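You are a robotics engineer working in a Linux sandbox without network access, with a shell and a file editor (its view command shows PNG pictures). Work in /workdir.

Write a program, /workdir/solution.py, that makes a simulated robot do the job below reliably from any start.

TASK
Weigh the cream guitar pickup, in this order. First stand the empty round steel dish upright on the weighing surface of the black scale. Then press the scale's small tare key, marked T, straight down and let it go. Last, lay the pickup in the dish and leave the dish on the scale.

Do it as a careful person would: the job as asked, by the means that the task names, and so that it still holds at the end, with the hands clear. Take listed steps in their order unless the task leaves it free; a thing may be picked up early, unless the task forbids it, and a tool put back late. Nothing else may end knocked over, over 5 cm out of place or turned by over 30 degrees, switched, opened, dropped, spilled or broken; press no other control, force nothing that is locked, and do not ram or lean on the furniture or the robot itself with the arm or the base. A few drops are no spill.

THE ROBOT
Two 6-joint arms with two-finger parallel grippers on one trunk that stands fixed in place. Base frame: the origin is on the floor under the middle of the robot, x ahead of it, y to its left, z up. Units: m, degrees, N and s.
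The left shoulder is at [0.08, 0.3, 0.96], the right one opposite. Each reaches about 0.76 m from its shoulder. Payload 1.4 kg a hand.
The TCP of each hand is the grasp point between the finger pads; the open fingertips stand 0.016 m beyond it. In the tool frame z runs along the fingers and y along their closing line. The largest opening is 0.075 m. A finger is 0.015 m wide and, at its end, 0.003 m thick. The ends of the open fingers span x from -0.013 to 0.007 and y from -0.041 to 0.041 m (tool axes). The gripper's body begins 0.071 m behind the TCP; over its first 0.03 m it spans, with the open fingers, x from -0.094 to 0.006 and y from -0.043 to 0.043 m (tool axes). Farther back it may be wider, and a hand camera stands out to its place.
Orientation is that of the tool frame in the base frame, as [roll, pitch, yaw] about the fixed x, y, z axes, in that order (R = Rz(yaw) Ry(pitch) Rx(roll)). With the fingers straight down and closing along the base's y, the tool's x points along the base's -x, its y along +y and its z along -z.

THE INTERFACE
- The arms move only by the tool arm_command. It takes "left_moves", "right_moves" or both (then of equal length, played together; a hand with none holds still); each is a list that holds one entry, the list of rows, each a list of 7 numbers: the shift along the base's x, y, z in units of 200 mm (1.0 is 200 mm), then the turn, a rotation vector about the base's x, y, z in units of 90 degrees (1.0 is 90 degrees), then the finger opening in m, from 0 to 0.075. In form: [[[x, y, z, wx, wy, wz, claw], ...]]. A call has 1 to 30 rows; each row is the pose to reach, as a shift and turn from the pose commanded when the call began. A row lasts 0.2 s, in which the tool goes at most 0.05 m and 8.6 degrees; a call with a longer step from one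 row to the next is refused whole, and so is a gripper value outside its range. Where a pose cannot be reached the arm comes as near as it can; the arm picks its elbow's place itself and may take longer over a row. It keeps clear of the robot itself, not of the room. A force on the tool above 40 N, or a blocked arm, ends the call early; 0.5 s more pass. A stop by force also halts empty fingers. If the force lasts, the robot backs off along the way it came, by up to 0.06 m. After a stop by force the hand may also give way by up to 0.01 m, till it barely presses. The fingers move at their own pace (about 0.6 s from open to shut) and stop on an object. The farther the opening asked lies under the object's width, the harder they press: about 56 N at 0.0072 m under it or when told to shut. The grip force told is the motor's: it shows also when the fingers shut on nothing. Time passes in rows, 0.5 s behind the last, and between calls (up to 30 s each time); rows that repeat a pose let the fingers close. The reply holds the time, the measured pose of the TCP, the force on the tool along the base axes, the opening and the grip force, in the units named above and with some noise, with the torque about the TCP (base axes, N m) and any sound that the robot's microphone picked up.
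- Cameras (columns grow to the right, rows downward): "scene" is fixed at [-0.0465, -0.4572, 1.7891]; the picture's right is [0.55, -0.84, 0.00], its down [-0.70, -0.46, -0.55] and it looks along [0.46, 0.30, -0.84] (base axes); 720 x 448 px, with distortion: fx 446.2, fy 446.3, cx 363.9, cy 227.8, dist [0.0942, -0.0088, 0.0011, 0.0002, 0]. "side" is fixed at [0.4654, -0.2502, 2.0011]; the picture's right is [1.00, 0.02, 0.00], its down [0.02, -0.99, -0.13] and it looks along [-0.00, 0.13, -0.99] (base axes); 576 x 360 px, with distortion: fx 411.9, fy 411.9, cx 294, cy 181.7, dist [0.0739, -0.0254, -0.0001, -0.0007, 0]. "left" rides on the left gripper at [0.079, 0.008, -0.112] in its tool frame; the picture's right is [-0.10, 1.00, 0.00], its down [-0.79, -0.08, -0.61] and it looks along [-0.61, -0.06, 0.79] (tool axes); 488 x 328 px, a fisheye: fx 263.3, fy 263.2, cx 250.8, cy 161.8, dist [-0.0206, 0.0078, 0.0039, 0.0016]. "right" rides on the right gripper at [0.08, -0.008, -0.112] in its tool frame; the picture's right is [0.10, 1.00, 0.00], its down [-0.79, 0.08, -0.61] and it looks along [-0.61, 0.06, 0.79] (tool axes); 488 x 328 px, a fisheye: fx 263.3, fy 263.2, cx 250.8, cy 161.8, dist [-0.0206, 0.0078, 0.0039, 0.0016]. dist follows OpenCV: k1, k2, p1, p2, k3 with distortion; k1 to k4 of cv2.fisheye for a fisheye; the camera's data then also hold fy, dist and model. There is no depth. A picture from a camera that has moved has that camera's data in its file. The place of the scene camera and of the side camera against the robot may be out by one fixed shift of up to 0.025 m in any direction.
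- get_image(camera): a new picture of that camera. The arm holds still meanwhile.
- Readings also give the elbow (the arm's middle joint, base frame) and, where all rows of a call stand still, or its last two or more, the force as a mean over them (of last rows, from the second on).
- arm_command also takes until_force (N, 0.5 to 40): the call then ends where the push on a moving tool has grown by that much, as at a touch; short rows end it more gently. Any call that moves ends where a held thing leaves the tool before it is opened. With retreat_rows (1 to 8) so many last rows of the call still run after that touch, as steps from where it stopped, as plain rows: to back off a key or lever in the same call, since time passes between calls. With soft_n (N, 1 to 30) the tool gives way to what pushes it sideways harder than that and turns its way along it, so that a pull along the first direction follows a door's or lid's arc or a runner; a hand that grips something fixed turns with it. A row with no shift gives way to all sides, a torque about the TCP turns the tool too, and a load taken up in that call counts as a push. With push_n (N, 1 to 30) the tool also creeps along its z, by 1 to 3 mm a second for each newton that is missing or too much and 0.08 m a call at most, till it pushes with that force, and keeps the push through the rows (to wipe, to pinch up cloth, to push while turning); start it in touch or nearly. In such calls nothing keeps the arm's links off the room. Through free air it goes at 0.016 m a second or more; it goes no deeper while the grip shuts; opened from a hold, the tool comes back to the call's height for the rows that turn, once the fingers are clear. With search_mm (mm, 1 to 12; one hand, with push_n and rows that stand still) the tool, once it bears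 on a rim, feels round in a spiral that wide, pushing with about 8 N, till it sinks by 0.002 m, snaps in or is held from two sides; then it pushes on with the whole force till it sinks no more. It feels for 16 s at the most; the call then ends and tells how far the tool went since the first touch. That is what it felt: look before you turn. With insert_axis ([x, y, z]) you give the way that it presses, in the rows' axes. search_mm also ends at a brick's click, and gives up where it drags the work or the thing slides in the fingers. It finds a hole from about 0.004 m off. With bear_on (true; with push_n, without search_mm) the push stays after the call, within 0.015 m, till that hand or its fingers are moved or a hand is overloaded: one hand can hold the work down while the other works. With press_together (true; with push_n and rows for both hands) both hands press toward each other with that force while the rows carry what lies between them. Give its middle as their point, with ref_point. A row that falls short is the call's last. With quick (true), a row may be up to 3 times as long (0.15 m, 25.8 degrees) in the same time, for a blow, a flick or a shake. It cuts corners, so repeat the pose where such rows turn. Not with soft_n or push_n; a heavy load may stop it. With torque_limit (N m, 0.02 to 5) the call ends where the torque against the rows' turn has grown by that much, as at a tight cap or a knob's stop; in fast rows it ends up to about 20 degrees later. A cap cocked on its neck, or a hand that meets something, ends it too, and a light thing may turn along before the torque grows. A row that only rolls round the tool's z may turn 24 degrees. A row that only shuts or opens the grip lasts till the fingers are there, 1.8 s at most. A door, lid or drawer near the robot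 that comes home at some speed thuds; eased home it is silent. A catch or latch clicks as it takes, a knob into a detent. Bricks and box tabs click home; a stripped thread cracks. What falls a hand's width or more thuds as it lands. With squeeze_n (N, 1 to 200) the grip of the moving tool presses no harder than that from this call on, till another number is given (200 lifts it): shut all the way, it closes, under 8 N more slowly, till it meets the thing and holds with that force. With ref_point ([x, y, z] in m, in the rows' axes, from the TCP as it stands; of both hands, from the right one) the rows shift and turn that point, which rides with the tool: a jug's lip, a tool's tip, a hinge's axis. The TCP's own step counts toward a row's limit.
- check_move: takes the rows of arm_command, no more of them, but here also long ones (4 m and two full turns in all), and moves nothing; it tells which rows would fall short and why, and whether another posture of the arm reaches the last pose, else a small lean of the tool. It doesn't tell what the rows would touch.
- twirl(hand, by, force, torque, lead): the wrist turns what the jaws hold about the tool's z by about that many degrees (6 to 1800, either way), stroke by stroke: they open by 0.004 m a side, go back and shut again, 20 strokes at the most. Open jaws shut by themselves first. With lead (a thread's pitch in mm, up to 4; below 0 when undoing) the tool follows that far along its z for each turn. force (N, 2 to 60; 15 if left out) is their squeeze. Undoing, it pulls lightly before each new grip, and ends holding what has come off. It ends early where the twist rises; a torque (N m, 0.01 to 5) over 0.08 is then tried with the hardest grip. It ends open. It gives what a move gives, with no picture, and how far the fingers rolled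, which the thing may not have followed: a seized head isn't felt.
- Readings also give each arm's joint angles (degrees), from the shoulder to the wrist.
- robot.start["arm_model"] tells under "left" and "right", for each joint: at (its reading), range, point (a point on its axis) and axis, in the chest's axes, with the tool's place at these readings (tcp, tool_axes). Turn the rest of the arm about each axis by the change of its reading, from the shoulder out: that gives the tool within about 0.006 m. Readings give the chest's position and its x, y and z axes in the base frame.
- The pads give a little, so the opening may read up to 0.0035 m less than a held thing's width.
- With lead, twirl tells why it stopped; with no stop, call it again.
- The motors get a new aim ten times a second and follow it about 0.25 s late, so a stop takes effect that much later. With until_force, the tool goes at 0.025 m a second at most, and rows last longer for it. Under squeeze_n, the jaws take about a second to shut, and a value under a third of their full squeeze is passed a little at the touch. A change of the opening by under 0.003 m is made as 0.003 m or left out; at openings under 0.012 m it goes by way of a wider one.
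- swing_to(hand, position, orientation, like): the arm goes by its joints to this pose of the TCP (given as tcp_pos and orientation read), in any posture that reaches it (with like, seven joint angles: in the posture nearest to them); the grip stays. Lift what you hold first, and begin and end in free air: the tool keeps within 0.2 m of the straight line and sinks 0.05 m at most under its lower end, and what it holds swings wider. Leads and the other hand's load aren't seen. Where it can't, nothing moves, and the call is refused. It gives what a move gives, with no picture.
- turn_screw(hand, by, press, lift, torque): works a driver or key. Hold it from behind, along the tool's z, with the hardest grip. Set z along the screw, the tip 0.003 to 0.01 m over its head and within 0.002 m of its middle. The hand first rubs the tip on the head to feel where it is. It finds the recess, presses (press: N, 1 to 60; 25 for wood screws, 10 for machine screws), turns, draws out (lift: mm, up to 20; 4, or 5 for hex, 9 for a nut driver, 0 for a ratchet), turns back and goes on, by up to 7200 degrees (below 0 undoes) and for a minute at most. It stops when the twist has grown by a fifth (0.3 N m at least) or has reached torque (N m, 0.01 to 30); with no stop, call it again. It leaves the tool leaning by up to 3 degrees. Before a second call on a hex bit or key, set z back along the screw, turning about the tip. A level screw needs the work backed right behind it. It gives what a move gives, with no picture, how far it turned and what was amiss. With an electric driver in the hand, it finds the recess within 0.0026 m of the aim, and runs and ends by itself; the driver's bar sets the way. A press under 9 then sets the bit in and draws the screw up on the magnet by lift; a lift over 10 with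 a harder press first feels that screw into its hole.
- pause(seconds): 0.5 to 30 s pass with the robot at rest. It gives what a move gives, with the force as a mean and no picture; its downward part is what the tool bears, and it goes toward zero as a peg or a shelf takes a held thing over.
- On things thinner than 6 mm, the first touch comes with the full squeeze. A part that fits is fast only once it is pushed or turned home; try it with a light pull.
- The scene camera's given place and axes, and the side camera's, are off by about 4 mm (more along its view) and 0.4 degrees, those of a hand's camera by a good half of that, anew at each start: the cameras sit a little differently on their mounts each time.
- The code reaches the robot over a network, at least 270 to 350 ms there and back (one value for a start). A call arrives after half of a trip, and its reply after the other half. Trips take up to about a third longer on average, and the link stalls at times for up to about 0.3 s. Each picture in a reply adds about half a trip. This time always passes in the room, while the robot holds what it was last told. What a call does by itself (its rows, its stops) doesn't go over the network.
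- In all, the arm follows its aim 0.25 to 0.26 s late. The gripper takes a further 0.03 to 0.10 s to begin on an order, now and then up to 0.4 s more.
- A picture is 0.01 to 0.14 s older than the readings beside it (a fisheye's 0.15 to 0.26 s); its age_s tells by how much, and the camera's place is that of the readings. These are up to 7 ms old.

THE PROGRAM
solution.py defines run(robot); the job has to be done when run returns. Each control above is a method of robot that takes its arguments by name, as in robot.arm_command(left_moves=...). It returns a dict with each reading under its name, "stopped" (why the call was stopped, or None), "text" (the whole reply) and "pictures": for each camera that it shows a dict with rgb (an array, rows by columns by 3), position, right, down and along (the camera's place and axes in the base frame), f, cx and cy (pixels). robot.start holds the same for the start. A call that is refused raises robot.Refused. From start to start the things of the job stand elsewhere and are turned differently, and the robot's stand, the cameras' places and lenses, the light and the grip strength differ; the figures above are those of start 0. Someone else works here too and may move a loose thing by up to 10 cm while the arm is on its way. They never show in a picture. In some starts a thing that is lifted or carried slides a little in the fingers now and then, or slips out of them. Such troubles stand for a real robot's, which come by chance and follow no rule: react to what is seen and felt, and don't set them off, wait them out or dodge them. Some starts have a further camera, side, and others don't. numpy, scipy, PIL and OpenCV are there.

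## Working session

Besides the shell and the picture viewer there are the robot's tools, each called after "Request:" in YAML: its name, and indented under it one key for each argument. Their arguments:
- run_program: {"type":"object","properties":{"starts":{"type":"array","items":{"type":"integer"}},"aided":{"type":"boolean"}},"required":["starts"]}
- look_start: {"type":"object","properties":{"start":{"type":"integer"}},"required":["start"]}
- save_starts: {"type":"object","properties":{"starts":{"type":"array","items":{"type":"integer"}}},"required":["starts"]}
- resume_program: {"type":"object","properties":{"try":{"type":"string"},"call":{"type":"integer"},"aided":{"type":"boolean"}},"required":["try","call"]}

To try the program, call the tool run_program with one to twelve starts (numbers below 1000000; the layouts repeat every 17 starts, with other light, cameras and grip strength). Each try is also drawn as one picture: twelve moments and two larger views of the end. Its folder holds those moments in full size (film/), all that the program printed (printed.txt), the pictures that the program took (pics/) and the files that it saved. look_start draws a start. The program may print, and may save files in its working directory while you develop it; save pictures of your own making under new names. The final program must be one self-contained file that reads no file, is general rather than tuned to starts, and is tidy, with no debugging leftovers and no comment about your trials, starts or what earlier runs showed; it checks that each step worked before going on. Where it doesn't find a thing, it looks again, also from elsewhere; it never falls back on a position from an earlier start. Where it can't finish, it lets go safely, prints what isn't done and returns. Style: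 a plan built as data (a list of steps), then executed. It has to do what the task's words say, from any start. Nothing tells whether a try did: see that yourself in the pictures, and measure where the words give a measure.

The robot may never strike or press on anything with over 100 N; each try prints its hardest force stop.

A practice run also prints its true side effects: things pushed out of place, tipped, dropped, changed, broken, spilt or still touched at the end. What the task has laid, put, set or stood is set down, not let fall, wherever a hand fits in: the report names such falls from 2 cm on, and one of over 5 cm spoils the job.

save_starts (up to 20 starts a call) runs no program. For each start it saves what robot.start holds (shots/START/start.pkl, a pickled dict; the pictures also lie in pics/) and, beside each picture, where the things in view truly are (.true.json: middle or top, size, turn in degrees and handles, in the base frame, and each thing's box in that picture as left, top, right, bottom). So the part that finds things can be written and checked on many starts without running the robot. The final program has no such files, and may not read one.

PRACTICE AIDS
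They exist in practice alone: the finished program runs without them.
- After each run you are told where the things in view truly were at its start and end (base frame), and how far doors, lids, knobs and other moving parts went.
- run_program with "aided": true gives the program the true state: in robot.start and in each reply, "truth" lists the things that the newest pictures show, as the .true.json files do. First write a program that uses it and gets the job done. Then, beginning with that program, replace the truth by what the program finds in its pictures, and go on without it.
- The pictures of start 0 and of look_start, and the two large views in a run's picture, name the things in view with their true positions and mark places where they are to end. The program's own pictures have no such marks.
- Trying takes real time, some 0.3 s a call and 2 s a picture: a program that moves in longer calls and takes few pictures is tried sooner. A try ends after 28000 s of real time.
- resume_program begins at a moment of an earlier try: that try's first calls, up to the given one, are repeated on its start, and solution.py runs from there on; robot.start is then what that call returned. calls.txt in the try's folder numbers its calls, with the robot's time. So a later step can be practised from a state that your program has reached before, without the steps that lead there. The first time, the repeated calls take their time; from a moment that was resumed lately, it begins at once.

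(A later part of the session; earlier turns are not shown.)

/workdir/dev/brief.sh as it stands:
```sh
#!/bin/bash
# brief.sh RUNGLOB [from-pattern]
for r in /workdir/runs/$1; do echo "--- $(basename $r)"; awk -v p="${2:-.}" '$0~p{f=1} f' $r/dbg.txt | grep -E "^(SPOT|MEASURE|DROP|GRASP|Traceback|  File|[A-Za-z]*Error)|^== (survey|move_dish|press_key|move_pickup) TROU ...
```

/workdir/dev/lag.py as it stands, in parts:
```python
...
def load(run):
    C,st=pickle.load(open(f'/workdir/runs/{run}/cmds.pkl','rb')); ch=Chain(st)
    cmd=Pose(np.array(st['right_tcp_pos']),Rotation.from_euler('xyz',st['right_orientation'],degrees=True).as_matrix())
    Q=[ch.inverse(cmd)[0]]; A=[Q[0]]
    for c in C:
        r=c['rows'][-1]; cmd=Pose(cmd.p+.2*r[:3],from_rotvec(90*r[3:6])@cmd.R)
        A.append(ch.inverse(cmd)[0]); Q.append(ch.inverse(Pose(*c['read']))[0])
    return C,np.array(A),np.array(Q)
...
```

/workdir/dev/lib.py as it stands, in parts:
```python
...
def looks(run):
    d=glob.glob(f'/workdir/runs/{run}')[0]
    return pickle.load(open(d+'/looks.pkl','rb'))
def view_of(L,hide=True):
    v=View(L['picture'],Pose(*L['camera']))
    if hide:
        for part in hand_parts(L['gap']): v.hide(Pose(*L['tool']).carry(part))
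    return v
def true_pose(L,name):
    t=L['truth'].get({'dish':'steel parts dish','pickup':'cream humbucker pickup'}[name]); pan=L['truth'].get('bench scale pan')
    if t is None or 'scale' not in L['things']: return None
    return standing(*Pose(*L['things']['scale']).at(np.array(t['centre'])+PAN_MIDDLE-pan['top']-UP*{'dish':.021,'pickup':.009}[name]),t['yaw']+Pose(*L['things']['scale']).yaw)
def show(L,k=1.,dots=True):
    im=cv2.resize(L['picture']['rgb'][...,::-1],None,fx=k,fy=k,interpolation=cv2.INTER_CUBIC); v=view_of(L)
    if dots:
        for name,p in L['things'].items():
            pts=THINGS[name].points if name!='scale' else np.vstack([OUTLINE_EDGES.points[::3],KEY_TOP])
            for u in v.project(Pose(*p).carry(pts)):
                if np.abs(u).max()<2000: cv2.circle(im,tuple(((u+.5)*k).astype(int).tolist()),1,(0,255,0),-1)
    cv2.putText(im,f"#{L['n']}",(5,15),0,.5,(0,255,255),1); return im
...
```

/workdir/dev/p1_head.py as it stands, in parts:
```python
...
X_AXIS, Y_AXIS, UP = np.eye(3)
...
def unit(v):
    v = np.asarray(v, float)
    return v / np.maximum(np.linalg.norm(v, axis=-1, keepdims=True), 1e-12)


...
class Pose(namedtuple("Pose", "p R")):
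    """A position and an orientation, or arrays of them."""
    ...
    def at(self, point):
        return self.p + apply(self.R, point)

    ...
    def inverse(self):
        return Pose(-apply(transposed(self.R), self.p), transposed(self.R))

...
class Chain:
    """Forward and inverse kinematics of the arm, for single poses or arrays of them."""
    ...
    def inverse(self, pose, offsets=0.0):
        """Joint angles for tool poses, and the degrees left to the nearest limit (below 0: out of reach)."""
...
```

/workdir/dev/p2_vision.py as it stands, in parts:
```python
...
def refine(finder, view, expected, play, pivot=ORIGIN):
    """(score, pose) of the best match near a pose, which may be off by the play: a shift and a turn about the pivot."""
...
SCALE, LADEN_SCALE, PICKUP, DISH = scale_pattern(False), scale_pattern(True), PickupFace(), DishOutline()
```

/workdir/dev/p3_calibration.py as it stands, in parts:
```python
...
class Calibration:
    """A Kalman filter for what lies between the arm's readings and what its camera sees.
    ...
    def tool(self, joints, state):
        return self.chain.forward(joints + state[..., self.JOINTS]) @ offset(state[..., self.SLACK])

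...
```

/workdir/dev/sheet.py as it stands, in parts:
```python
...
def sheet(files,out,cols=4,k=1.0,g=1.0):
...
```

```bash
cd /workdir/dev; cat > t_pm.py <<'EOF'
from lib import *
from multiprocessing import Pool
PL=[(PICKUP,[.004,.004,.002,0,0,3]),(PICKUP,[.004,.004,0,0,0,3]),(PICKUP.BOBBINS,[.004,.004,.002,0,0,3]),(PICKUP.POLES,[.002,.002,.001,0,0,1]),(PICKUP,[0,0,0,0,0,0])]
def one(run):
    C,start=pickle.load(open(f'/workdir/runs/{run}/cmds.pkl','rb')); ch=Chain(start); Ls=looks(run)
    held=[i for i,L in enumerate(Ls) if .031<L['gap']<.039 or .06<L['gap']<.072]
    if not held: return []
    H=Ls[held[-1]]; A=Ls[held[-1]-1]; S=Ls[held[-1]-2]
    i=min(j for j,c in enumerate(C) if c['n']>A['n'] and c['gap']<A['gap']-.003)
    cal=Calibration(ch,None); grasp=cal.tool(ch.inverse(Pose(*C[i-1]['read']))[0],A['state'])
    v=view_of(A); exp=Pose(*A['things']['pickup']); tp=true_pose(H,'pickup'); tool=Pose(*H['tool']); t0=true_pose(A,'pickup')
    fwd=unit(np.cross(tool.R[:,1],UP)); fwd*=np.sign(fwd[0]); row=[]
    for f,play in PL:
        s,p=refine(f,v,exp,play)
        pred=(tool@grasp.inverse()@p).at(UP*.009); e=pred-tp.at(UP*.009)
        row.append([e@fwd*1e3,e[2]*1e3,*(p.p-t0.p)*1e3,s])
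    return [row]
runs=[os.path.basename(r) for pat in sys.argv[1:] for r in sorted(glob.glob('/workdir/runs/'+pat))]
R=np.array(sum(Pool(2).map(one,runs),[])); print(R.shape,'cols: held fwd, held z, world xyz, score')
for k,p in enumerate(PL): X=R[:,k]; print(p[1],'mean',X.mean(0),'std',X.std(0))
EOF
python3 t_pm.py '014*' '015*' '016*' '018*'
```

```text
(36, 5, 6) cols: held fwd, held z, world xyz, score
[0.004, 0.004, 0.002, 0, 0, 3] mean [-2.82  2.87 -1.46 -1.4   0.72  0.8 ] std [1.99 1.23 2.55 1.76 1.22 0.05]
[0.004, 0.004, 0, 0, 0, 3] mean [-1.06  2.1   0.17 -1.03 -0.07  0.79] std [2.17 1.8  2.36 1.59 0.17 0.05]
[0.004, 0.004, 0.002, 0, 0, 3] mean [-4.63  3.62 -3.19 -1.    1.48  0.78] std [2.33 1.51 2.66 1.96 1.06 0.03]
[0.002, 0.002, 0.001, 0, 0, 1] mean [-1.03  2.01  0.1  -1.46 -0.16  0.82] std [2.27 1.41 2.35 1.69 0.89 0.12]
[0, 0, 0, 0, 0, 0] mean [-1.29  2.1  -0.12 -2.12 -0.07  0.61] std [1.81 1.8  1.68 0.99 0.17 0.22]
```

Request:
run_program:
  starts: [119,121,127,140]
  aided: true

```text
start 119: the program ran to its end; ended at 221 s after 100 calls; force stops 0; side effects: none; picture: runs/019_start119/film.png
truly, at the start (base frame, m): steel parts dish middle [0.529, -0.377, 0.921], turned -102.0 degrees; bench scale pan top [0.608, 0.03, 0.918], turned -90.0 degrees; bench scale tare button middle [0.504, -0.025, 0.919], slid to -0.0 (shut 0.0, open 0.002); cream humbucker pickup middle [0.644, -0.17, 0.909], turned 64.0 degrees; parts dish top [0.529, -0.377, 0.914], turned -102.0 degrees; bench scale middle [0.59, 0.03, 0.909], turned -90.0 degrees
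truly, at the end (base frame, m): steel parts dish middle [0.607, 0.029, 0.939], turned -29.0 degrees; bench scale pan top [0.608, 0.03, 0.918], turned -90.0 degrees; bench scale tare button middle [0.504, -0.025, 0.919], slid to -0.0 (shut 0.0, open 0.002); cream humbucker pickup middle [0.613, 0.029, 0.941], turned 122.0 degrees; parts dish top [0.607, 0.029, 0.932], turned -29.0 degrees; bench scale middle [0.59, 0.03, 0.909], turned -90.0 degrees; amber control knob middle [0.795, -0.362, 0.993], turned -180.0 degrees; potentiometer middle [0.794, -0.362, 1.073], turned 180.0 degrees; potentiometer middle [0.794, -0.265, 1.073], turned 180.0 degrees; black control knob middle [0.794, -0.265, 0.993], turned -180.0 degrees; third second parts cabinet drawer middle [0.813, -0.361, 1.002], slid to 0.0 (shut 0.0, open 0.125); second second parts cabinet drawer middle [0.813, -0.361, 1.075], slid to 0.0 (shut 0.0, open 0.125); third left parts cabinet drawer middle [0.813, -0.264, 1.002], slid to 0.0 (shut 0.0, open 0.125); second left parts cabinet drawer middle [0.813, -0.264, 1.075], slid to 0.0 (shut 0.0, open 0.125); bottom second parts cabinet drawer middle [0.813, -0.361, 0.929], slid to 0.0 (shut 0.0, open 0.125); third third parts cabinet drawer middle [0.813, -0.458, 1.002], slid to 0.0 (shut 0.0, open 0.125)
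truly, parts that move: bench scale tare button slides from 0 (shut) to 2 (open) mm: -0 at the start, -0 to 2 on the way, -0 at the end; third second parts cabinet drawer slides from 0 (shut) to 125 (open) mm: 0 at the start, 0 to 0 on the way, 0 at the end; second second parts cabinet drawer slides from 0 (shut) to 125 (open) mm: 0 at the start, 0 to 0 on the way, 0 at the end; third left parts cabinet drawer slides from 0 (shut) to 125 (open) mm: 0 at the start, 0 to 0 on the way, 0 at the end; second left parts cabinet drawer slides from 0 (shut) to 125 (open) mm: 0 at the start, 0 to 0 on the way, 0 at the end; bottom second parts cabinet drawer slides from 0 (shut) to 125 (open) mm: 0 at the start, 0 to 0 on the way, 0 at the end; third third parts cabinet drawer slides from 0 (shut) to 125 (open) mm: 0 at the start, 0 to 0 on the way, 0 at the end; bottom left parts cabinet drawer slides from 0 (shut) to 125 (open) mm: 0 at the start, 0 to 0 on the way, 0 at the end
Trying to lay the pickup in the dish: dropped on purpose.
Done: the pickup lies in the dish on the tared scale.

start 121: the program ran to its end; ended at 241 s after 106 calls; force stops 0; side effects: none; picture: runs/019_start121/film.png
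truly, at the start (base frame, m): steel parts dish middle [0.537, -0.455, 0.921], turned 104.0 degrees; bench scale pan top [0.608, -0.138, 0.918], turned -90.0 degrees; bench scale tare button middle [0.504, -0.193, 0.919], slid to -0.0 (shut 0.0, open 0.002); cream humbucker pickup middle [0.596, -0.29, 0.909], turned -56.0 degrees; parts dish top [0.537, -0.455, 0.914], turned 104.0 degrees
truly, at the end (base frame, m): steel parts dish middle [0.605, -0.143, 0.939], turned 141.0 degrees; bench scale pan top [0.608, -0.138, 0.918], turned -90.0 degrees; bench scale tare button middle [0.504, -0.193, 0.919], slid to -0.0 (shut 0.0, open 0.002); cream humbucker pickup middle [0.603, -0.145, 0.941], turned 17.0 degrees; parts dish top [0.605, -0.143, 0.932], turned 141.0 degrees; bench scale middle [0.59, -0.138, 0.909], turned -90.0 degrees; potentiometer middle [0.794, -0.362, 1.073], turned 180.0 degrees; amber control knob middle [0.795, -0.362, 0.993], turned -180.0 degrees; potentiometer middle [0.794, -0.265, 1.073], turned 180.0 degrees; black control knob middle [0.794, -0.265, 0.993], turned -180.0 degrees; third second parts cabinet drawer middle [0.813, -0.361, 1.002], slid to 0.0 (shut 0.0, open 0.125); second second parts cabinet drawer middle [0.813, -0.361, 1.075], slid to 0.0 (shut 0.0, open 0.125); third left parts cabinet drawer middle [0.813, -0.264, 1.002], slid to 0.0 (shut 0.0, open 0.125); second left parts cabinet drawer middle [0.813, -0.264, 1.075], slid to 0.0 (shut 0.0, open 0.125); bottom second parts cabinet drawer middle [0.813, -0.361, 0.929], slid to 0.0 (shut 0.0, open 0.125); third third parts cabinet drawer middle [0.813, -0.458, 1.002], slid to 0.0 (shut 0.0, open 0.125)
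truly, parts that move: bench scale tare button slides from 0 (shut) to 2 (open) mm: -0 at the start, -0 to 2 on the way, -0 at the end; third second parts cabinet drawer slides from 0 (shut) to 125 (open) mm: 0 at the start, 0 to 0 on the way, 0 at the end; second second parts cabinet drawer slides from 0 (shut) to 125 (open) mm: 0 at the start, 0 to 0 on the way, 0 at the end; third left parts cabinet drawer slides from 0 (shut) to 125 (open) mm: 0 at the start, 0 to 0 on the way, 0 at the end; second left parts cabinet drawer slides from 0 (shut) to 125 (open) mm: 0 at the start, 0 to 0 on the way, 0 at the end; bottom second parts cabinet drawer slides from 0 (shut) to 125 (open) mm: 0 at the start, 0 to 0 on the way, 0 at the end; third third parts cabinet drawer slides from 0 (shut) to 125 (open) mm: 0 at the start, 0 to 0 on the way, 0 at the end; bottom left parts cabinet drawer slides from 0 (shut) to 125 (open) mm: 0 at the start, 0 to 0 on the way, 0 at the end
Trying to lay the pickup in the dish: dropped on purpose.
Done: the pickup lies in the dish on the tared scale.

start 127: the program ran to its end; ended at 221 s after 104 calls; force stops 0; side effects: none; picture: runs/019_start127/film.png
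truly, at the start (base frame, m): steel parts dish middle [0.654, -0.394, 0.921], turned -20.0 degrees; bench scale pan top [0.603, -0.07, 0.918], turned -90.0 degrees; bench scale tare button middle [0.499, -0.125, 0.919], slid to -0.0 (shut 0.0, open 0.002); cream humbucker pickup middle [0.64, -0.206, 0.909], turned -145.0 degrees; parts dish top [0.654, -0.394, 0.914], turned -20.0 degrees; bench scale middle [0.585, -0.07, 0.909], turned -90.0 degrees
truly, at the end (base frame, m): steel parts dish middle [0.608, -0.065, 0.939], turned 6.0 degrees; bench scale pan top [0.603, -0.07, 0.918], turned -90.0 degrees; bench scale tare button middle [0.499, -0.125, 0.919], slid to -0.0 (shut 0.0, open 0.002); cream humbucker pickup middle [0.604, -0.069, 0.941], turned -174.0 degrees; parts dish top [0.608, -0.065, 0.932], turned 6.0 degrees; bench scale middle [0.585, -0.07, 0.909], turned -90.0 degrees; potentiometer middle [0.844, -0.315, 1.073], turned 180.0 degrees; black control knob middle [0.844, -0.315, 0.993], turned -180.0 degrees; amber control knob middle [0.845, -0.412, 0.993], turned -180.0 degrees; potentiometer middle [0.844, -0.412, 1.073], turned 180.0 degrees
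truly, parts that move: bench scale tare button slides from 0 (shut) to 2 (open) mm: -0 at the start, -0 to 2 on the way, -0 at the end; third left parts cabinet drawer slides from 0 (shut) to 125 (open) mm: 0 at the start, 0 to 0 on the way, 0 at the end; bottom left parts cabinet drawer slides from 0 (shut) to 125 (open) mm: 0 at the start, 0 to 0 on the way, 0 at the end; second left parts cabinet drawer slides from 0 (shut) to 125 (open) mm: 0 at the start, 0 to 0 on the way, 0 at the end; top left parts cabinet drawer slides from 0 (shut) to 125 (open) mm: 0 at the start, 0 to 0 on the way, 0 at the end; third second parts cabinet drawer slides from 0 (shut) to 125 (open) mm: 0 at the start, 0 to 0 on the way, 0 at the end; bottom second parts cabinet drawer slides from 0 (shut) to 125 (open) mm: 0 at the start, 0 to 0 on the way, 0 at the end; second second parts cabinet drawer slides from 0 (shut) to 125 (open) mm: 0 at the start, 0 to 0 on the way, 0 at the end
Trying to stand the dish on the scale: the dish is not where it was.
Trying to lay the pickup in the dish: dropped on purpose.
Done: the pickup lies in the dish on the tared scale.

start 140: the program ran to its end; ended at 599 s after 220 calls; force stops 0; side effects: cream pickup was dropped, not set down; cream humbucker pickup was let fall 6 cm into its place; picture: runs/019_start140/film.png
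truly, at the start (base frame, m): steel parts dish middle [0.614, -0.358, 0.921], turned 29.0 degrees; bench scale pan top [0.572, -0.02, 0.918], turned -90.0 degrees; bench scale tare button middle [0.468, -0.075, 0.919], slid to -0.0 (shut 0.0, open 0.002); cream humbucker pickup middle [0.501, -0.218, 0.909], turned 178.0 degrees; parts dish top [0.614, -0.358, 0.914], turned 29.0 degrees; bench scale middle [0.554, -0.02, 0.909], turned -90.0 degrees
truly, at the end (base frame, m): steel parts dish middle [0.57, -0.017, 0.939], turned 75.0 degrees; bench scale pan top [0.572, -0.02, 0.918], turned -90.0 degrees; bench scale tare button middle [0.468, -0.075, 0.919], slid to -0.0 (shut 0.0, open 0.002); cream humbucker pickup middle [0.535, -0.19, 0.918], turned -138.0 degrees; parts dish top [0.57, -0.017, 0.932], turned 75.0 degrees; bench scale middle [0.554, -0.02, 0.909], turned -90.0 degrees; potentiometer middle [0.794, -0.362, 1.073], turned 180.0 degrees; amber control knob middle [0.795, -0.362, 0.993], turned -180.0 degrees; potentiometer middle [0.794, -0.265, 1.073], turned 180.0 degrees; third second parts cabinet drawer middle [0.813, -0.361, 1.002], slid to 0.0 (shut 0.0, open 0.125); second second parts cabinet drawer middle [0.813, -0.361, 1.075], slid to 0.0 (shut 0.0, open 0.125); third left parts cabinet drawer middle [0.813, -0.264, 1.002], slid to 0.0 (shut 0.0, open 0.125); second left parts cabinet drawer middle [0.813, -0.264, 1.075], slid to 0.0 (shut 0.0, open 0.125); bottom second parts cabinet drawer middle [0.813, -0.361, 0.929], slid to 0.0 (shut 0.0, open 0.125); third third parts cabinet drawer middle [0.813, -0.458, 1.002], slid to 0.0 (shut 0.0, open 0.125); second third parts cabinet drawer middle [0.813, -0.458, 1.075], slid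 to 0.0 (shut 0.0, open 0.125)
truly, parts that move: bench scale tare button slides from 0 (shut) to 2 (open) mm: -0 at the start, -0 to 2 on the way, -0 at the end; third second parts cabinet drawer slides from 0 (shut) to 125 (open) mm: 0 at the start, 0 to 0 on the way, 0 at the end; second second parts cabinet drawer slides from 0 (shut) to 125 (open) mm: 0 at the start, 0 to 0 on the way, 0 at the end; third left parts cabinet drawer slides from 0 (shut) to 125 (open) mm: 0 at the start, 0 to 0 on the way, 0 at the end; second left parts cabinet drawer slides from 0 (shut) to 125 (open) mm: 0 at the start, 0 to 0 on the way, 0 at the end; bottom second parts cabinet drawer slides from 0 (shut) to 125 (open) mm: 0 at the start, 0 to 0 on the way, 0 at the end; third third parts cabinet drawer slides from 0 (shut) to 125 (open) mm: 0 at the start, 0 to 0 on the way, 0 at the end; bottom left parts cabinet drawer slides from 0 (shut) to 125 (open) mm: 0 at the start, 0 to 0 on the way, 0 at the end
Trying to lay the pickup in the dish: dropped on purpose.
Trying to lay the pickup in the dish: the pickup is nowhere to be seen.
Trying to lay the pickup in the dish: the pickup is nowhere to be seen.
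Trying to lay the pickup in the dish: the pickup is nowhere to be seen.
Trying to lay the pickup in the dish: the pickup is nowhere to be seen.
Trying to lay the pickup in the dish: the pickup is nowhere to be seen.
Trying to lay the pickup in the dish: the pickup is nowhere to be seen.
Trying to lay the pickup in the dish: the pickup is nowhere to be seen.
Not done: lay the pickup in the dish
```

```bash
cd /workdir/dev; ./brief.sh '019*' DROP | awk '/^--- /{n=0} n++<9'; python3 - <<'EOF'
from lib import *
ims=[]
Ls=looks('019_start140'); Ls=[L for L in Ls if L['truth']['cream humbucker pickup'].get('tilt',0)>30][:6]
for L in Ls:
    ims.append(show(L,.85,False))
print(L['truth']['cream humbucker pickup'])
sheet(ims,'/workdir/view/s.png',3)
EOF
```

```text
--- 019_start119
DROP pickup at [ 627.7 -132.8  967.4] edge 76
== move_pickup TROUBLE dropped on purpose
SPOT pickup [ 628.6 -129.6  903.4] 69.9 score 0.87 ERR [ 0.3 -1.8  0. ] true tilt 0
GRASP cost 2.1 opening=0.075
MEASURE #76 pickup score 0.80 [ 625.2 -128.1  905.2] tilt 0.0 ERR [-3.  -0.3  1.8] true tilt 0
MEASURE #87 dish score 0.60 [621.5  25.1 921.9] tilt 1.1 ERR [ 0.8 -1.8  0.5] true tilt 0
SPOT dish [627.2  33.5 921.4] 0.0 score 0.41 ERR [6.7 6.3 0. ] true tilt 0
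SPOT pickup [629.4  29.7 935.4] 121.6 score 0.88 ERR [2.9 2.5 0. ] true tilt 0
--- 019_start121
DROP pickup at [ 553.2 -234.6 1028.6] edge 8
== move_pickup TROUBLE dropped on purpose
SPOT pickup None
SPOT pickup None
SPOT pickup [ 448.7 -325.8  898.9] -5.4 score 0.96 ERR [ 0.6 -2.2  0. ] true tilt 0
GRASP cost 0.7 opening=0.058
MEASURE #85 pickup score 0.87 [ 447.3 -325.4  899.5] tilt 0.0 ERR [-0.1 -1.9  0.1] true tilt 0
MEASURE #93 dish score 0.60 [ 587.3 -146.2  919.6] tilt 0.8 ERR [-4.1  0.   2.2] true tilt 0
--- 019_start127
DROP pickup at [ 601.1 -183.9  982.3] edge 23
== move_pickup TROUBLE dropped on purpose
SPOT pickup [ 613.9 -188.1  900.1] 3.4 score 0.87 ERR [ 2.2 -0.1  0. ] true tilt 0
GRASP cost 7.9 opening=0.058
MEASURE #80 pickup score 0.86 [ 611.7 -189.1  901.4] tilt 0.0 ERR [ 0.3 -0.8  0.9] true tilt 0
MEASURE #91 dish score 0.63 [598.4 -66.7 921.3] tilt 1.8 ERR [-1.1  3.3  2.9] true tilt 0
SPOT dish [598.5 -71.3 918.5] 0.0 score 0.50 ERR [-0.3 -1.2  0. ] true tilt 0
SPOT pickup [598.1 -70.5 932.5] 5.7 score 0.73 ERR [3.3 3.6 0. ] true tilt 0
--- 019_start140
DROP pickup at [ 539.7 -103.3  993.4] edge 0
== move_pickup TROUBLE dropped on purpose
SPOT pickup None
SPOT pickup None
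SPOT pickup None
SPOT pickup None
SPOT pickup None
SPOT pickup None
{'name': 'cream humbucker pickup', 'centre': [0.535, -0.19, 0.918], 'size': [0.083, 0.036, 0.018], 'yaw': -138.0, 'tilt': 91, 'foot_top_z': [0.9, 0.936]}
```

View /workdir/view/s.png

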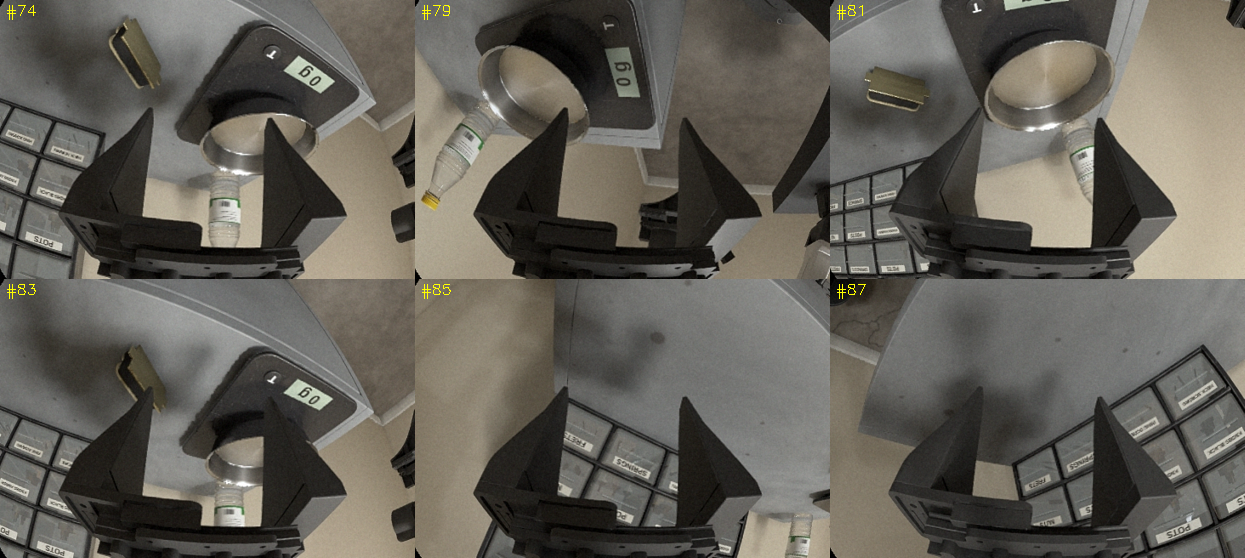

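```bash
cd /workdir/dev; ls; cat build.sh; wc -l p*.py; cat p1_head.py p2_vision.py
```

```text
brief.sh
build.sh
cam.py
core0.py
debug.py
ed.py
err.pkl
errm.py
explore2.py
explore_head.py
fing.py
fing2.py
hook_drop.py
kin.py
lag.py
lib.py
mount.py
o1.py
o2.py
o3.py
old1
old2
old3
p1_head.py
p2_vision.py
p3_calibration.py
p4_arm.py
p5_room.py
p6_eyes.py
p7_steps.py
reach1.py
sfit.py
sheet.py
t_16.py
t_cal.py
t_chan.py
t_disp.py
t_fall.py
t_fixed.py
t_fp.py
t_fpd.py
t_hold.py
t_hold2.py
t_map.py
t_map2.py
t_moved.py
t_plan.py
t_pm.py
t_poles.py
t_sight.py
t_stiff.py
tri.py
x_lag.py
x_lag2.py
z1.py
z2.py
z3.py
#!/bin/bash
cd /workdir/dev
cat p1_head.py p2_vision.py p3_calibration.py p4_arm.py p5_room.py p6_eyes.py p7_steps.py > /workdir/solution.py
[ "$1" = final ] || cat debug.py >> /workdir/solution.py
python3 -m py_compile /workdir/solution.py && wc -l /workdir/solution.py
  223 p1_head.py
  265 p2_vision.py
  141 p3_calibration.py
  153 p4_arm.py
  224 p5_room.py
  138 p6_eyes.py
  224 p7_steps.py
 1368 total
"""Weigh the guitar pickup: dish onto the scale, press the tare key, pickup into the dish.

The fixed cameras give a first idea of where things are; the hand camera measures them.
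The scale serves as a calibration target for the arm, whose readings are some degrees off.
Tool poses are chosen from candidates by reach and clearance. PLAN, at the end, lists the steps.
Units are metres, degrees and newtons; a thing's pose is that of the middle of its foot.
"""
import copy
from collections import namedtuple

import cv2
import numpy as np
from scipy.spatial.transform import Rotation

HAND = "right"
FIXED_CAMERAS = ("scene", "side")
BENCH_HEIGHT = 0.90  # nominal; the calibration measures it
BENCH_MIDDLE, BENCH_HALF = np.array([0.58, -0.22, BENCH_HEIGHT]), np.array([0.18, 0.42])  # the part within reach
WAITING_PLACE = np.array([0.40, -0.35, 1.03])  # of the hand, in front of the bench
NEAR_DEPTH = 0.62  # up to here the bench's front is free

# The scale, with x from its display toward its back.
SCALE_HALF = np.array([0.110, 0.085])
SCALE_HEIGHT = 0.018
SCALE_CORNER = 0.020
DISPLAY_MIDDLE = np.array([-0.0861, 0.0, SCALE_HEIGHT])
DISPLAY_HALF = np.array([0.01235, 0.0308])
KEY_TOP = np.array([-0.086, -0.055, SCALE_HEIGHT + 0.003])
PAN_MIDDLE = np.array([0.018, 0.0, SCALE_HEIGHT])

# The dish, a flared bowl on a narrower foot, as circles of (radius, height).
DISH_RIM, DISH_FLOOR, DISH_FOOT = np.array([[0.0735, 0.042], [0.063, 0.012], [0.045, 0.0]])
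DISH_WALL = np.array([0.0705, 0.042])  # the wall's top, under the rim's lip
DISH_FLARE = np.degrees(np.arctan2(*(DISH_WALL - DISH_FLOOR)))
DISH_INSIDE = 0.014  # the height at which a thing lies in it

PICKUP_HALF = np.array([0.034, 0.018])
PICKUP_HEIGHT = 0.018
PICKUP_TABS = 0.0415  # from the middle to the end of a mounting tab
POLE_PITCH = 0.0102

# The hand, in tool axes. A finger's y counts outward from its pad.
WIDE_OPEN = 0.075
FINGER_BACK = np.array([[0.007, 0.0023, 0.0134], [0.007, 0.0069, -0.0124], [0.007, 0.0253, -0.057]])
FINGER_FRONT = np.array([[-0.0077, 0.0, 0.0134], [-0.0481, 0.0, -0.045]])
FINGER_SECTIONS = [((-0.006, 0.007), (0, 0.003), (0.016,)), ((-0.026, 0.007), (0, 0.007), (-0.0124,)),
                   ((-0.056, 0.007), (0, 0.025), (-0.057,))]
FINGERTIP = np.array([0.005, 0.0, 0.016])
BODY = (-0.094, -0.044, 0.006), (-0.055, 0, 0.055), (-0.057, -0.10)
CAMERA = (0.066, 0.096), (-0.023, 0.007), (-0.10, -0.13)
CAMERA_STALK = (0.02, 0.04), (-0.015, 0.01), (-0.10, -0.13)
WRIST = (-0.15, -0.08, -0.01), (-0.035, 0.035), (-0.14, -0.21)  # does not roll with the tool

# How the things are handled.
# A grip: the opening on the way in, the gaps that mean a hold, how much wider it lets go, and the load.
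Grip = namedtuple("Grip", "name opening least_gap most_gap release weight")
BY_WALL = Grip("dish", 0.04, 0.001, 0.008, 0.025, 2.5)
BY_SIDES = Grip("pickup", 0.058, 0.031, 0.040, 0.011, 1.2)
BY_ENDS = Grip("pickup", WIDE_OPEN, 0.060, 0.072, 0.011, 1.2)
HOVER = 0.05  # the hand looks again from this far above its goal
CARRY = 0.04  # the height of a carried thing over the bench
KEY_FORCE = 5.0  # added after the click, to take the key all the way down

ORIGIN = np.zeros(3)
X_AXIS, Y_AXIS, UP = np.eye(3)
FINGERS_DOWN = np.diag([-1.0, 1.0, -1.0])


class Trouble(Exception):
    """A step did not work out."""


# ---------------------------------------------------------------- geometry

def unit(v):
    v = np.asarray(v, float)
    return v / np.maximum(np.linalg.norm(v, axis=-1, keepdims=True), 1e-12)


def turn(axis, degrees):
    """Rotation matrices about one axis, for one angle or an array of angles."""
    x, y, z = unit(axis)
    k = np.array([[0, -z, y], [z, 0, -x], [-y, x, 0]])
    a = np.radians(degrees)[..., None, None]
    return np.eye(3) + np.sin(a) * k + (1 - np.cos(a)) * (k @ k)


def from_rotvec(degrees):
    return Rotation.from_rotvec(degrees, degrees=True).as_matrix()


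def to_rotvec(R):
    return Rotation.from_matrix(R).as_rotvec(degrees=True)


def apply(R, v):
    return (R @ np.asarray(v, float)[..., None])[..., 0]


def transposed(R):
    return np.swapaxes(R, -1, -2)


def angle_about(axis, a, b):
    """The signed angle that turns a to b about the axis."""
    return np.degrees(np.arctan2(np.cross(a, b) @ axis, (a * b).sum(-1) - (a @ axis) * (b @ axis)))


def wrapped(degrees, period=360.0):
    return (degrees + period / 2) % period - period / 2


def flat_distance(a, b):
    return np.linalg.norm((a - b)[..., :2], axis=-1)


def grid(*axes):
    """Every combination of the given values, as one flat array for each axis."""
    return [values.ravel() for values in np.meshgrid(*(np.array(a, float) for a in axes), indexing="ij")]


class Pose(namedtuple("Pose", "p R")):
    """A position and an orientation, or arrays of them."""

    def __matmul__(self, other):
        return Pose(self.at(other.p), self.R @ other.R)

    def at(self, point):
        return self.p + apply(self.R, point)

    def carry(self, points):
        """A whole set of points as each pose places it."""
        return self.p[..., None, :] + points @ transposed(self.R)

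    def local(self, points):
        return (points - self.p) @ self.R

    def inverse(self):
        return Pose(-apply(transposed(self.R), self.p), transposed(self.R))

    def shifted(self, by):
        p = self.p + by
        return Pose(p, np.broadcast_to(self.R, p.shape + (3,)))

    def take(self, index):
        return Pose(self.p[index], self.R[index])

    @property
    def yaw(self):
        return np.degrees(np.arctan2(self.R[..., 1, 0], self.R[..., 0, 0]))

    @property
    def tilt(self):
        return np.degrees(np.arccos(np.clip(self.R[..., 2, 2], -1, 1)))


def standing(x, y, z, yaw):
    x, y, z, yaw = np.broadcast_arrays(x, y, z, yaw)
    return Pose(np.stack([x, y, z], -1).astype(float), turn(UP, yaw))


def offset(six):
    """The pose made of a shift and a rotation vector."""
    return Pose(six[..., :3], from_rotvec(six[..., 3:]))


class Chain:
    """Forward and inverse kinematics of the arm, for single poses or arrays of them."""

    LEAST_BEND = 14  # a straighter elbow is hard to control

    def __init__(self, start):
        model = start["arm_model"][HAND]
        chest, axes = np.array(start["chest position"]), np.array(start["chest axes"])
        used = [i for i, axis in enumerate(model["axis"]) if np.linalg.norm(axis) > 0.5]
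        self.at = np.array(model["at"])[used]
        self.low, self.high = np.array(model["range"])[used].T
        self.points = chest + np.array(model["point"])[used] @ axes
        self.axes = unit(np.array(model["axis"])[used] @ axes)
        self.tool = Pose(chest + np.array(model["tcp"]) @ axes,
                         from_rotvec(to_rotvec((np.array(model["tool_axes"]) @ axes).T)))
        self.wrist = self.points[5] + self.axes[5] * ((self.points[4] - self.points[5]) @ self.axes[5])
        self.upper, self.lower = np.diff(self.points[1:4], axis=0)
        self.straight = self.at[2] - angle_about(self.axes[1], self.upper, self.lower)  # the elbow's reading
        self.low[2] = self.straight + self.LEAST_BEND / 2

    def bearing(self, point):
        """The direction in which a point lies from the arm's foot."""
        return angle_about(UP, X_AXIS, point - self.points[0])

    def links(self, q):
        """The motion of each link from the model's posture to the joint angles q."""
        moved = [Pose(np.zeros(3), np.eye(3))]
        for i, (point, axis) in enumerate(zip(self.points, self.axes)):
            step = turn(axis, q[..., i] - self.at[i])
            moved.append(moved[-1] @ Pose(point - apply(step, point), step))
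        return moved[1:]

    def forward(self, q):
        return self.links(q)[-1] @ self.tool

    def inverse(self, pose, offsets=0.0):
        """Joint angles for tool poses, and the degrees left to the nearest limit (below 0: out of reach)."""
        pt, ax = self.points, self.axes
        total = pose.R @ self.tool.R.T
        wrist = pose.p + apply(total, self.wrist - self.tool.p) - pt[0]
        swing = angle_about(ax[0], self.wrist - pt[0], wrist)
        back = turn(ax[0], -swing)
        total, wrist = back @ total, apply(back, wrist) + pt[0]
        along = apply(total, ax[5])
        rest = angle_about(ax[4], ax[1], ax[5])
        yaw = np.sign(rest) * np.degrees(np.arccos(np.clip(along @ ax[1], -1, 1))) - rest
        pitch = angle_about(ax[1], apply(turn(ax[4], yaw), ax[5]), along)
        pitched = turn(ax[1], pitch)
        roll = angle_about(ax[5], ax[4], apply(transposed(pitched @ turn(ax[4], yaw)) @ total, ax[4]))
        span = wrist - apply(pitched, self.wrist - pt[3]) - pt[1]
        u, v = np.linalg.norm(self.upper), np.linalg.norm(self.lower)
        bend = np.degrees(np.arccos(np.clip(((span * span).sum(-1) - u * u - v * v) / (2 * u * v), -1, 1)))
        elbow = self.straight + bend - self.at[2]
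        shoulder = angle_about(ax[1], self.upper + apply(turn(ax[1], elbow), self.lower), span)
        q = wrapped(self.at + np.stack([swing, shoulder, elbow, pitch - shoulder - elbow, yaw, roll], -1) - offsets)
        spare = np.minimum(q - self.low, self.high - q).min(-1)
        return q, np.minimum(spare, (q[..., 2] - self.straight - self.LEAST_BEND) / 3)


# ---------------------------------------------------------------- pictures

class Lens:
    """A camera's projection: a pinhole with distortion, or a fisheye."""

    def __init__(self, picture):
        self.focal = np.array([picture["f"], picture.get("fy", picture["f"])])
        self.middle = np.array([picture["cx"], picture["cy"]])
        self.dist = np.array(picture.get("dist", np.zeros(5)), float)
        self.fisheye = picture.get("model") == "fisheye"
        self.size = np.array(picture["rgb"].shape[1::-1])

    def pixels(self, points):
        """Where points given in the camera's axes appear."""
        x, y, z = np.moveaxis(points, -1, 0)
        k = self.dist
        if self.fisheye:
            r = np.hypot(x, y) + 1e-12
            a = np.arctan2(r, z)
            gain = a * np.polyval([k[3], k[2], k[1], k[0], 1], a * a) / r
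            u, v = x * gain, y * gain
        else:
            x, y = x / np.maximum(z, 1e-3), y / np.maximum(z, 1e-3)
            r2 = np.minimum(x * x + y * y, 2)
            gain = np.polyval([k[4], k[1], k[0], 1], r2)
            u = x * gain + 2 * k[2] * x * y + k[3] * (r2 + 2 * x * x)
            v = y * gain + 2 * k[3] * x * y + k[2] * (r2 + 2 * y * y)
        return np.stack([u, v], -1) * self.focal + self.middle


def given_pose(picture):
    axes = np.array([picture["right"], picture["down"], picture["along"]]).T
    return Pose(np.array(picture["position"]), from_rotvec(to_rotvec(axes)))


def sample(image, uv):
    """The image's values at an array of pixel positions; 0 outside it."""
    flat = np.clip(uv, -9, 9999).astype(np.float32).reshape(-1, uv.shape[-2], 2)
    return cv2.remap(image, flat, None, cv2.INTER_LINEAR).reshape(uv.shape[:-1] + image.shape[2:])


def blurred(image, sigma):
    return cv2.GaussianBlur(image, (0, 0), sigma)


class View:
    """A picture, the pose it was taken from, and the images that the searches work on."""

    def __init__(self, picture, pose=None):
        self.lens = Lens(picture)
        self.pose = given_pose(picture) if pose is None else pose
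        rgb = picture["rgb"].astype(np.float32)
        self.grey = blurred(rgb.mean(2), 0.6)
        self.cream = blurred(np.log(np.maximum(rgb[..., 0] + rgb[..., 1] - rgb[..., 2], 0) + 60), 0.6)
        smooth = blurred(np.log(rgb + 25), 0.8)
        gy, gx = np.gradient(smooth, axis=(0, 1))
        tensor = blurred(np.dstack([(gx * gx - gy * gy).mean(2), 2 * (gx * gy).mean(2),
                                    (gx * gx + gy * gy).mean(2)]), 0.8)
        strength = np.sqrt(tensor[..., 2:]) + 1e-6
        self.edges = tensor[..., :2] / (strength * (strength + 0.025))  # doubled direction, length 0 to 1
        self.free = cv2.erode((blurred(rgb.max(2), 1.0) > 4).astype(np.float32), np.ones((7, 7)),
                              borderType=cv2.BORDER_CONSTANT, borderValue=0)

    def project(self, points):
        return self.lens.pixels(self.pose.local(points))

    def hide(self, points):
        """Leave out what lies behind the convex body with these corners."""
        hull = cv2.convexHull(self.project(points).astype(np.int32))
        cv2.fillConvexPoly(self.free, hull, 0)
        cv2.polylines(self.free, [hull], True, 0, 9)

    def sees(self, uv):
        return sample(self.free, uv) > 0.99


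def maximise(score, x, spread, rounds=9, tries=160):
    """Climb a score that takes many parameter rows at once; returns the best row and its score."""
    rng = np.random.default_rng(0)
    best, shape = np.array(x, float), np.diag(np.array(spread, float))
    for _ in range(rounds):
        rows = np.vstack([best, best + rng.standard_normal((tries, len(best))) @ shape.T])
        values = score(rows)
        order = np.argsort(-values)
        best, top = rows[order[0]], values[order[0]]
        good = rows[order[:tries // 10]] - best
        shape = np.linalg.cholesky(0.7 * good.T @ good / len(good) + 0.1 * shape @ shape.T)
    return best, top


def refine(finder, view, expected, play, pivot=ORIGIN):
    """(score, pose) of the best match near a pose, which may be off by the play: a shift and a turn about the pivot."""
    def poses(rows):
        change = offset(rows * play)
        return expected @ change.shifted(pivot - apply(change.R, pivot))

    row, score = maximise(lambda rows: finder.score(view, poses(rows)) - 0.002 * (rows * rows).sum(-1),
                          np.zeros(6), np.ones(6), rounds=14, tries=200)
    return score, poses(row)


def best_first(hits):
    return sorted(hits, key=lambda hit: -hit[0])


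def peaks(values, radius, count):
    """Indices of the highest local maxima of a 2D array."""
    values = values.astype(np.float32)
    local = (values >= cv2.dilate(values, np.ones((2 * radius + 1,) * 2))) & (values > 0)
    return sorted(map(tuple, np.argwhere(local)), key=lambda i: -values[i])[:count]


def area(middle, half, step, z):
    """A level, square grid of points."""
    steps = np.arange(-half, half + step / 2, step)
    x, y = np.meshgrid(middle[0] + steps, middle[1] + steps)
    return np.stack([x, y, np.full_like(x, z)], -1)


def box_distance(points, half, corner=0.0):
    """Signed distance from a box about the origin, in as many dimensions as half has."""
    d = np.abs(points[..., :len(half)]) - half + corner
    return np.linalg.norm(np.maximum(d, 0), axis=-1) + np.minimum(d.max(-1), 0) - corner


class Pattern:
    """The light and dark of a thing's flat top, round one light patch (the anchor)."""

    def __init__(self, points, shades, weights, anchor=None, yaws=None):
        used = weights > 0
        self.points, self.shades, self.weights = points[used], shades[used], weights[used] / weights.sum()
        self.anchor, self.yaws = anchor, yaws

    def score(self, view, poses):
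        """Correlation with the picture for each pose, lowered where much is hidden or pale."""
        uv = view.project(poses.carry(self.points))
        w = self.weights * view.sees(uv)
        seen = w.sum(-1)
        w = w / (seen[..., None] + 1e-9)
        a, b = (v - (w * v).sum(-1, keepdims=True) for v in (sample(view.cream, uv), self.shades))
        spread = ((w * a * a).sum(-1) + 0.04 ** 2) * ((w * b * b).sum(-1) + 0.03 ** 2)
        return (w * a * b).sum(-1) / np.sqrt(spread) * np.minimum(1, seen / 0.7)

    def find(self, view, middle, half, z):
        """(score, pose) of the likely places within a square, for a thing standing at height z."""
        points = area(middle, half, 0.003, z + self.anchor[2])
        uv = view.project(points)
        seen, shade = view.sees(uv).astype(np.float32), sample(view.cream, uv)
        inner, outer = (blurred(shade * seen, s) / (blurred(seen, s) + 1e-6) for s in (3.5, 10))

        def poses(rows):
            placed = standing(rows[..., 0], rows[..., 1], z, rows[..., 2])
            return placed.shifted(-apply(placed.R, self.anchor * [1, 1, 0]))

        found = []
        for i in peaks((inner - outer - 0.03) * seen, 7, 4 + int(30 * half)):
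            rows = np.stack(grid(*(value + [-0.007, 0, 0.007] for value in points[i][:2]), self.yaws), -1)
            values = self.score(view, poses(rows))
            if values.max() > 0.35:
                best, value = maximise(lambda r: self.score(view, poses(r)), rows[values.argmax()],
                                       [0.004, 0.004, 6], rounds=7, tries=80)
                found.append((value, poses(best)))
        return found


def scale_pattern(laden):
    """A pale display on a black slab; when laden, without the part that the dish may hide."""
    points = area([0, 0], 0.126, 0.006, SCALE_HEIGHT).reshape(-1, 3)
    body = box_distance(points, SCALE_HALF, SCALE_CORNER)
    display = box_distance(points - DISPLAY_MIDDLE, DISPLAY_HALF)
    shades = np.where(display < 0, 1.0, np.where(body < 0, 0.0, 0.5))
    weights = np.where(display < 0.012, 8.0, 1.0) * (body < 0.016)
    if laden:
        weights *= points[:, 0] < DISPLAY_MIDDLE[0] + 0.028
    return Pattern(points, shades, weights, DISPLAY_MIDDLE, range(-72, 73, 8))


def bobbin_pattern():
    """The pickup's two cream bobbins side by side, each with six dark poles."""
    half = PICKUP_HALF[1] / 2
    x, y = grid((np.arange(-12, 12) + 0.5) * POLE_PITCH / 3, (np.arange(-8, 8) + 0.5) * half / 2.5)
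    points = np.stack([x, y, np.full_like(x, PICKUP_HEIGHT)], -1)
    bobbin = box_distance(np.stack([x, np.abs(y) - half], -1), np.array([PICKUP_HALF[0], half]), half)
    pole = (np.abs(x) < 3 * POLE_PITCH) & (np.hypot(x % POLE_PITCH - POLE_PITCH / 2, np.abs(y) - half) < 0.002)
    shades = np.where(pole, 0.4, np.clip(0.5 - bobbin / 0.002, 0, 1))
    shades[(np.abs(y) < half / 2) & (np.abs(x) < PICKUP_HALF[0] - half)] = 1.0
    return Pattern(points, shades, 1.0 * (bobbin < 0.007), UP * PICKUP_HEIGHT, range(0, 180, 12))


def pole_pattern():
    """Only the pickup's twelve poles, against the cream between them."""
    step, y = grid(range(-5, 6), np.array([-1, -0.4, 0.4, 1]) * PICKUP_HALF[1] / 2)
    in_row = np.abs(y) > PICKUP_HALF[1] / 3
    points = np.stack([step * POLE_PITCH / 2, y, np.full_like(y, PICKUP_HEIGHT)], -1)
    return Pattern(points, 1.0 - in_row * (step % 2), 1.0 + in_row)


class PickupFace:
    """The pickup is found by its bobbins; from near by, its poles tell it from other light patches."""

    BOBBINS, POLES = bobbin_pattern(), pole_pattern()

    def score(self, view, poses):
        return (self.BOBBINS.score(view, poses) + self.POLES.score(view, poses)) / 2

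    def find(self, view, middle, half, z):
        hits = self.BOBBINS.find(view, middle, half, z)
        if view.lens.fisheye:
            hits = [refine(self, view, pose, [0.003, 0.003, 0, 0, 0, 2]) for score, pose in hits if score > 0.5]
        return hits


def ring(radius, z, count):
    a = np.linspace(0, 2 * np.pi, count, endpoint=False)
    return np.stack([radius * np.cos(a), radius * np.sin(a), np.full(count, z)], -1)


class DishOutline:
    """The dish is known by two circles: its rim, and the edge of its floor."""

    @staticmethod
    def score(view, poses, count=48):
        """How well edges in the picture run along the two circles, for each pose."""
        eye = poses.inverse().at(view.pose.p)[..., None, :]
        total = weight = 0
        for circle in (DISH_RIM, DISH_FLOOR):
            points = ring(*circle, count)
            uv = view.project(poses.carry(points))
            tx, ty = np.moveaxis(unit(np.roll(uv, -1, -2) - np.roll(uv, 1, -2)), -1, 0)
            edge = sample(view.edges, uv)
            seen = view.sees(uv)
            if circle is DISH_FLOOR:
                share = (DISH_RIM[1] - circle[1]) / np.maximum(eye[..., 2:] - circle[1], 1e-3)
                seen &= np.linalg.norm((points + (eye - points) * share)[..., :2], axis=-1) < DISH_WALL[0]
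            total = total + (seen * (edge[..., 0] * (ty * ty - tx * tx) - edge[..., 1] * 2 * tx * ty)).sum(-1)
            weight = weight + seen.sum(-1)
        return total / np.maximum(weight, 1.1 * count)

    def find(self, view, middle, half, z, R=np.eye(3)):
        """(score, pose) of the likely places within a square, for a dish with its foot at height z."""
        def score(places, count=48):
            eye = (view.pose.p - places) @ R
            steep = flat_distance(eye, ORIGIN) < 3.7 * (eye[..., 2] - DISH_RIM[1])  # edge-on, any line would match
            return steep * self.score(view, Pose(places, R), count)

        points = area(middle, half, 0.003 if view.lens.fisheye else 0.005, z)
        found = []
        for i in peaks(np.array([score(row, 24) for row in points]), 5, 4):
            best, value = maximise(lambda rows: score(np.insert(rows, 2, z, axis=1)), points[i][:2], [0.004, 0.004],
                                   rounds=5, tries=60)
            found.append((value, Pose(np.append(best, z), R)))
        return found

    def find_fallen(self, view, middle, half, z):
        """Like find, for a dish that has slipped and now leans or lies on what it fell onto."""
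        postures = [(turn(UP, yaw) @ turn(X_AXIS, tilt), DISH_FOOT[0] * np.radians(tilt))
                    for yaw, tilt in zip(*grid(range(0, 360, 30), (11, 19)))] + [(np.eye(3), PICKUP_HEIGHT)]
        hits = best_first(hit for R, lift in postures for hit in self.find(view, middle, half, z + lift, R))
        refined = [refine(self, view, pose, [0.003, 0.003, 0.002, 2, 2, 0]) for _, pose in hits[:4]]
        return [(0.85 * score, pose) for score, pose in refined]  # with more freedom, more things match


SCALE, LADEN_SCALE, PICKUP, DISH = scale_pattern(False), scale_pattern(True), PickupFace(), DishOutline()
```

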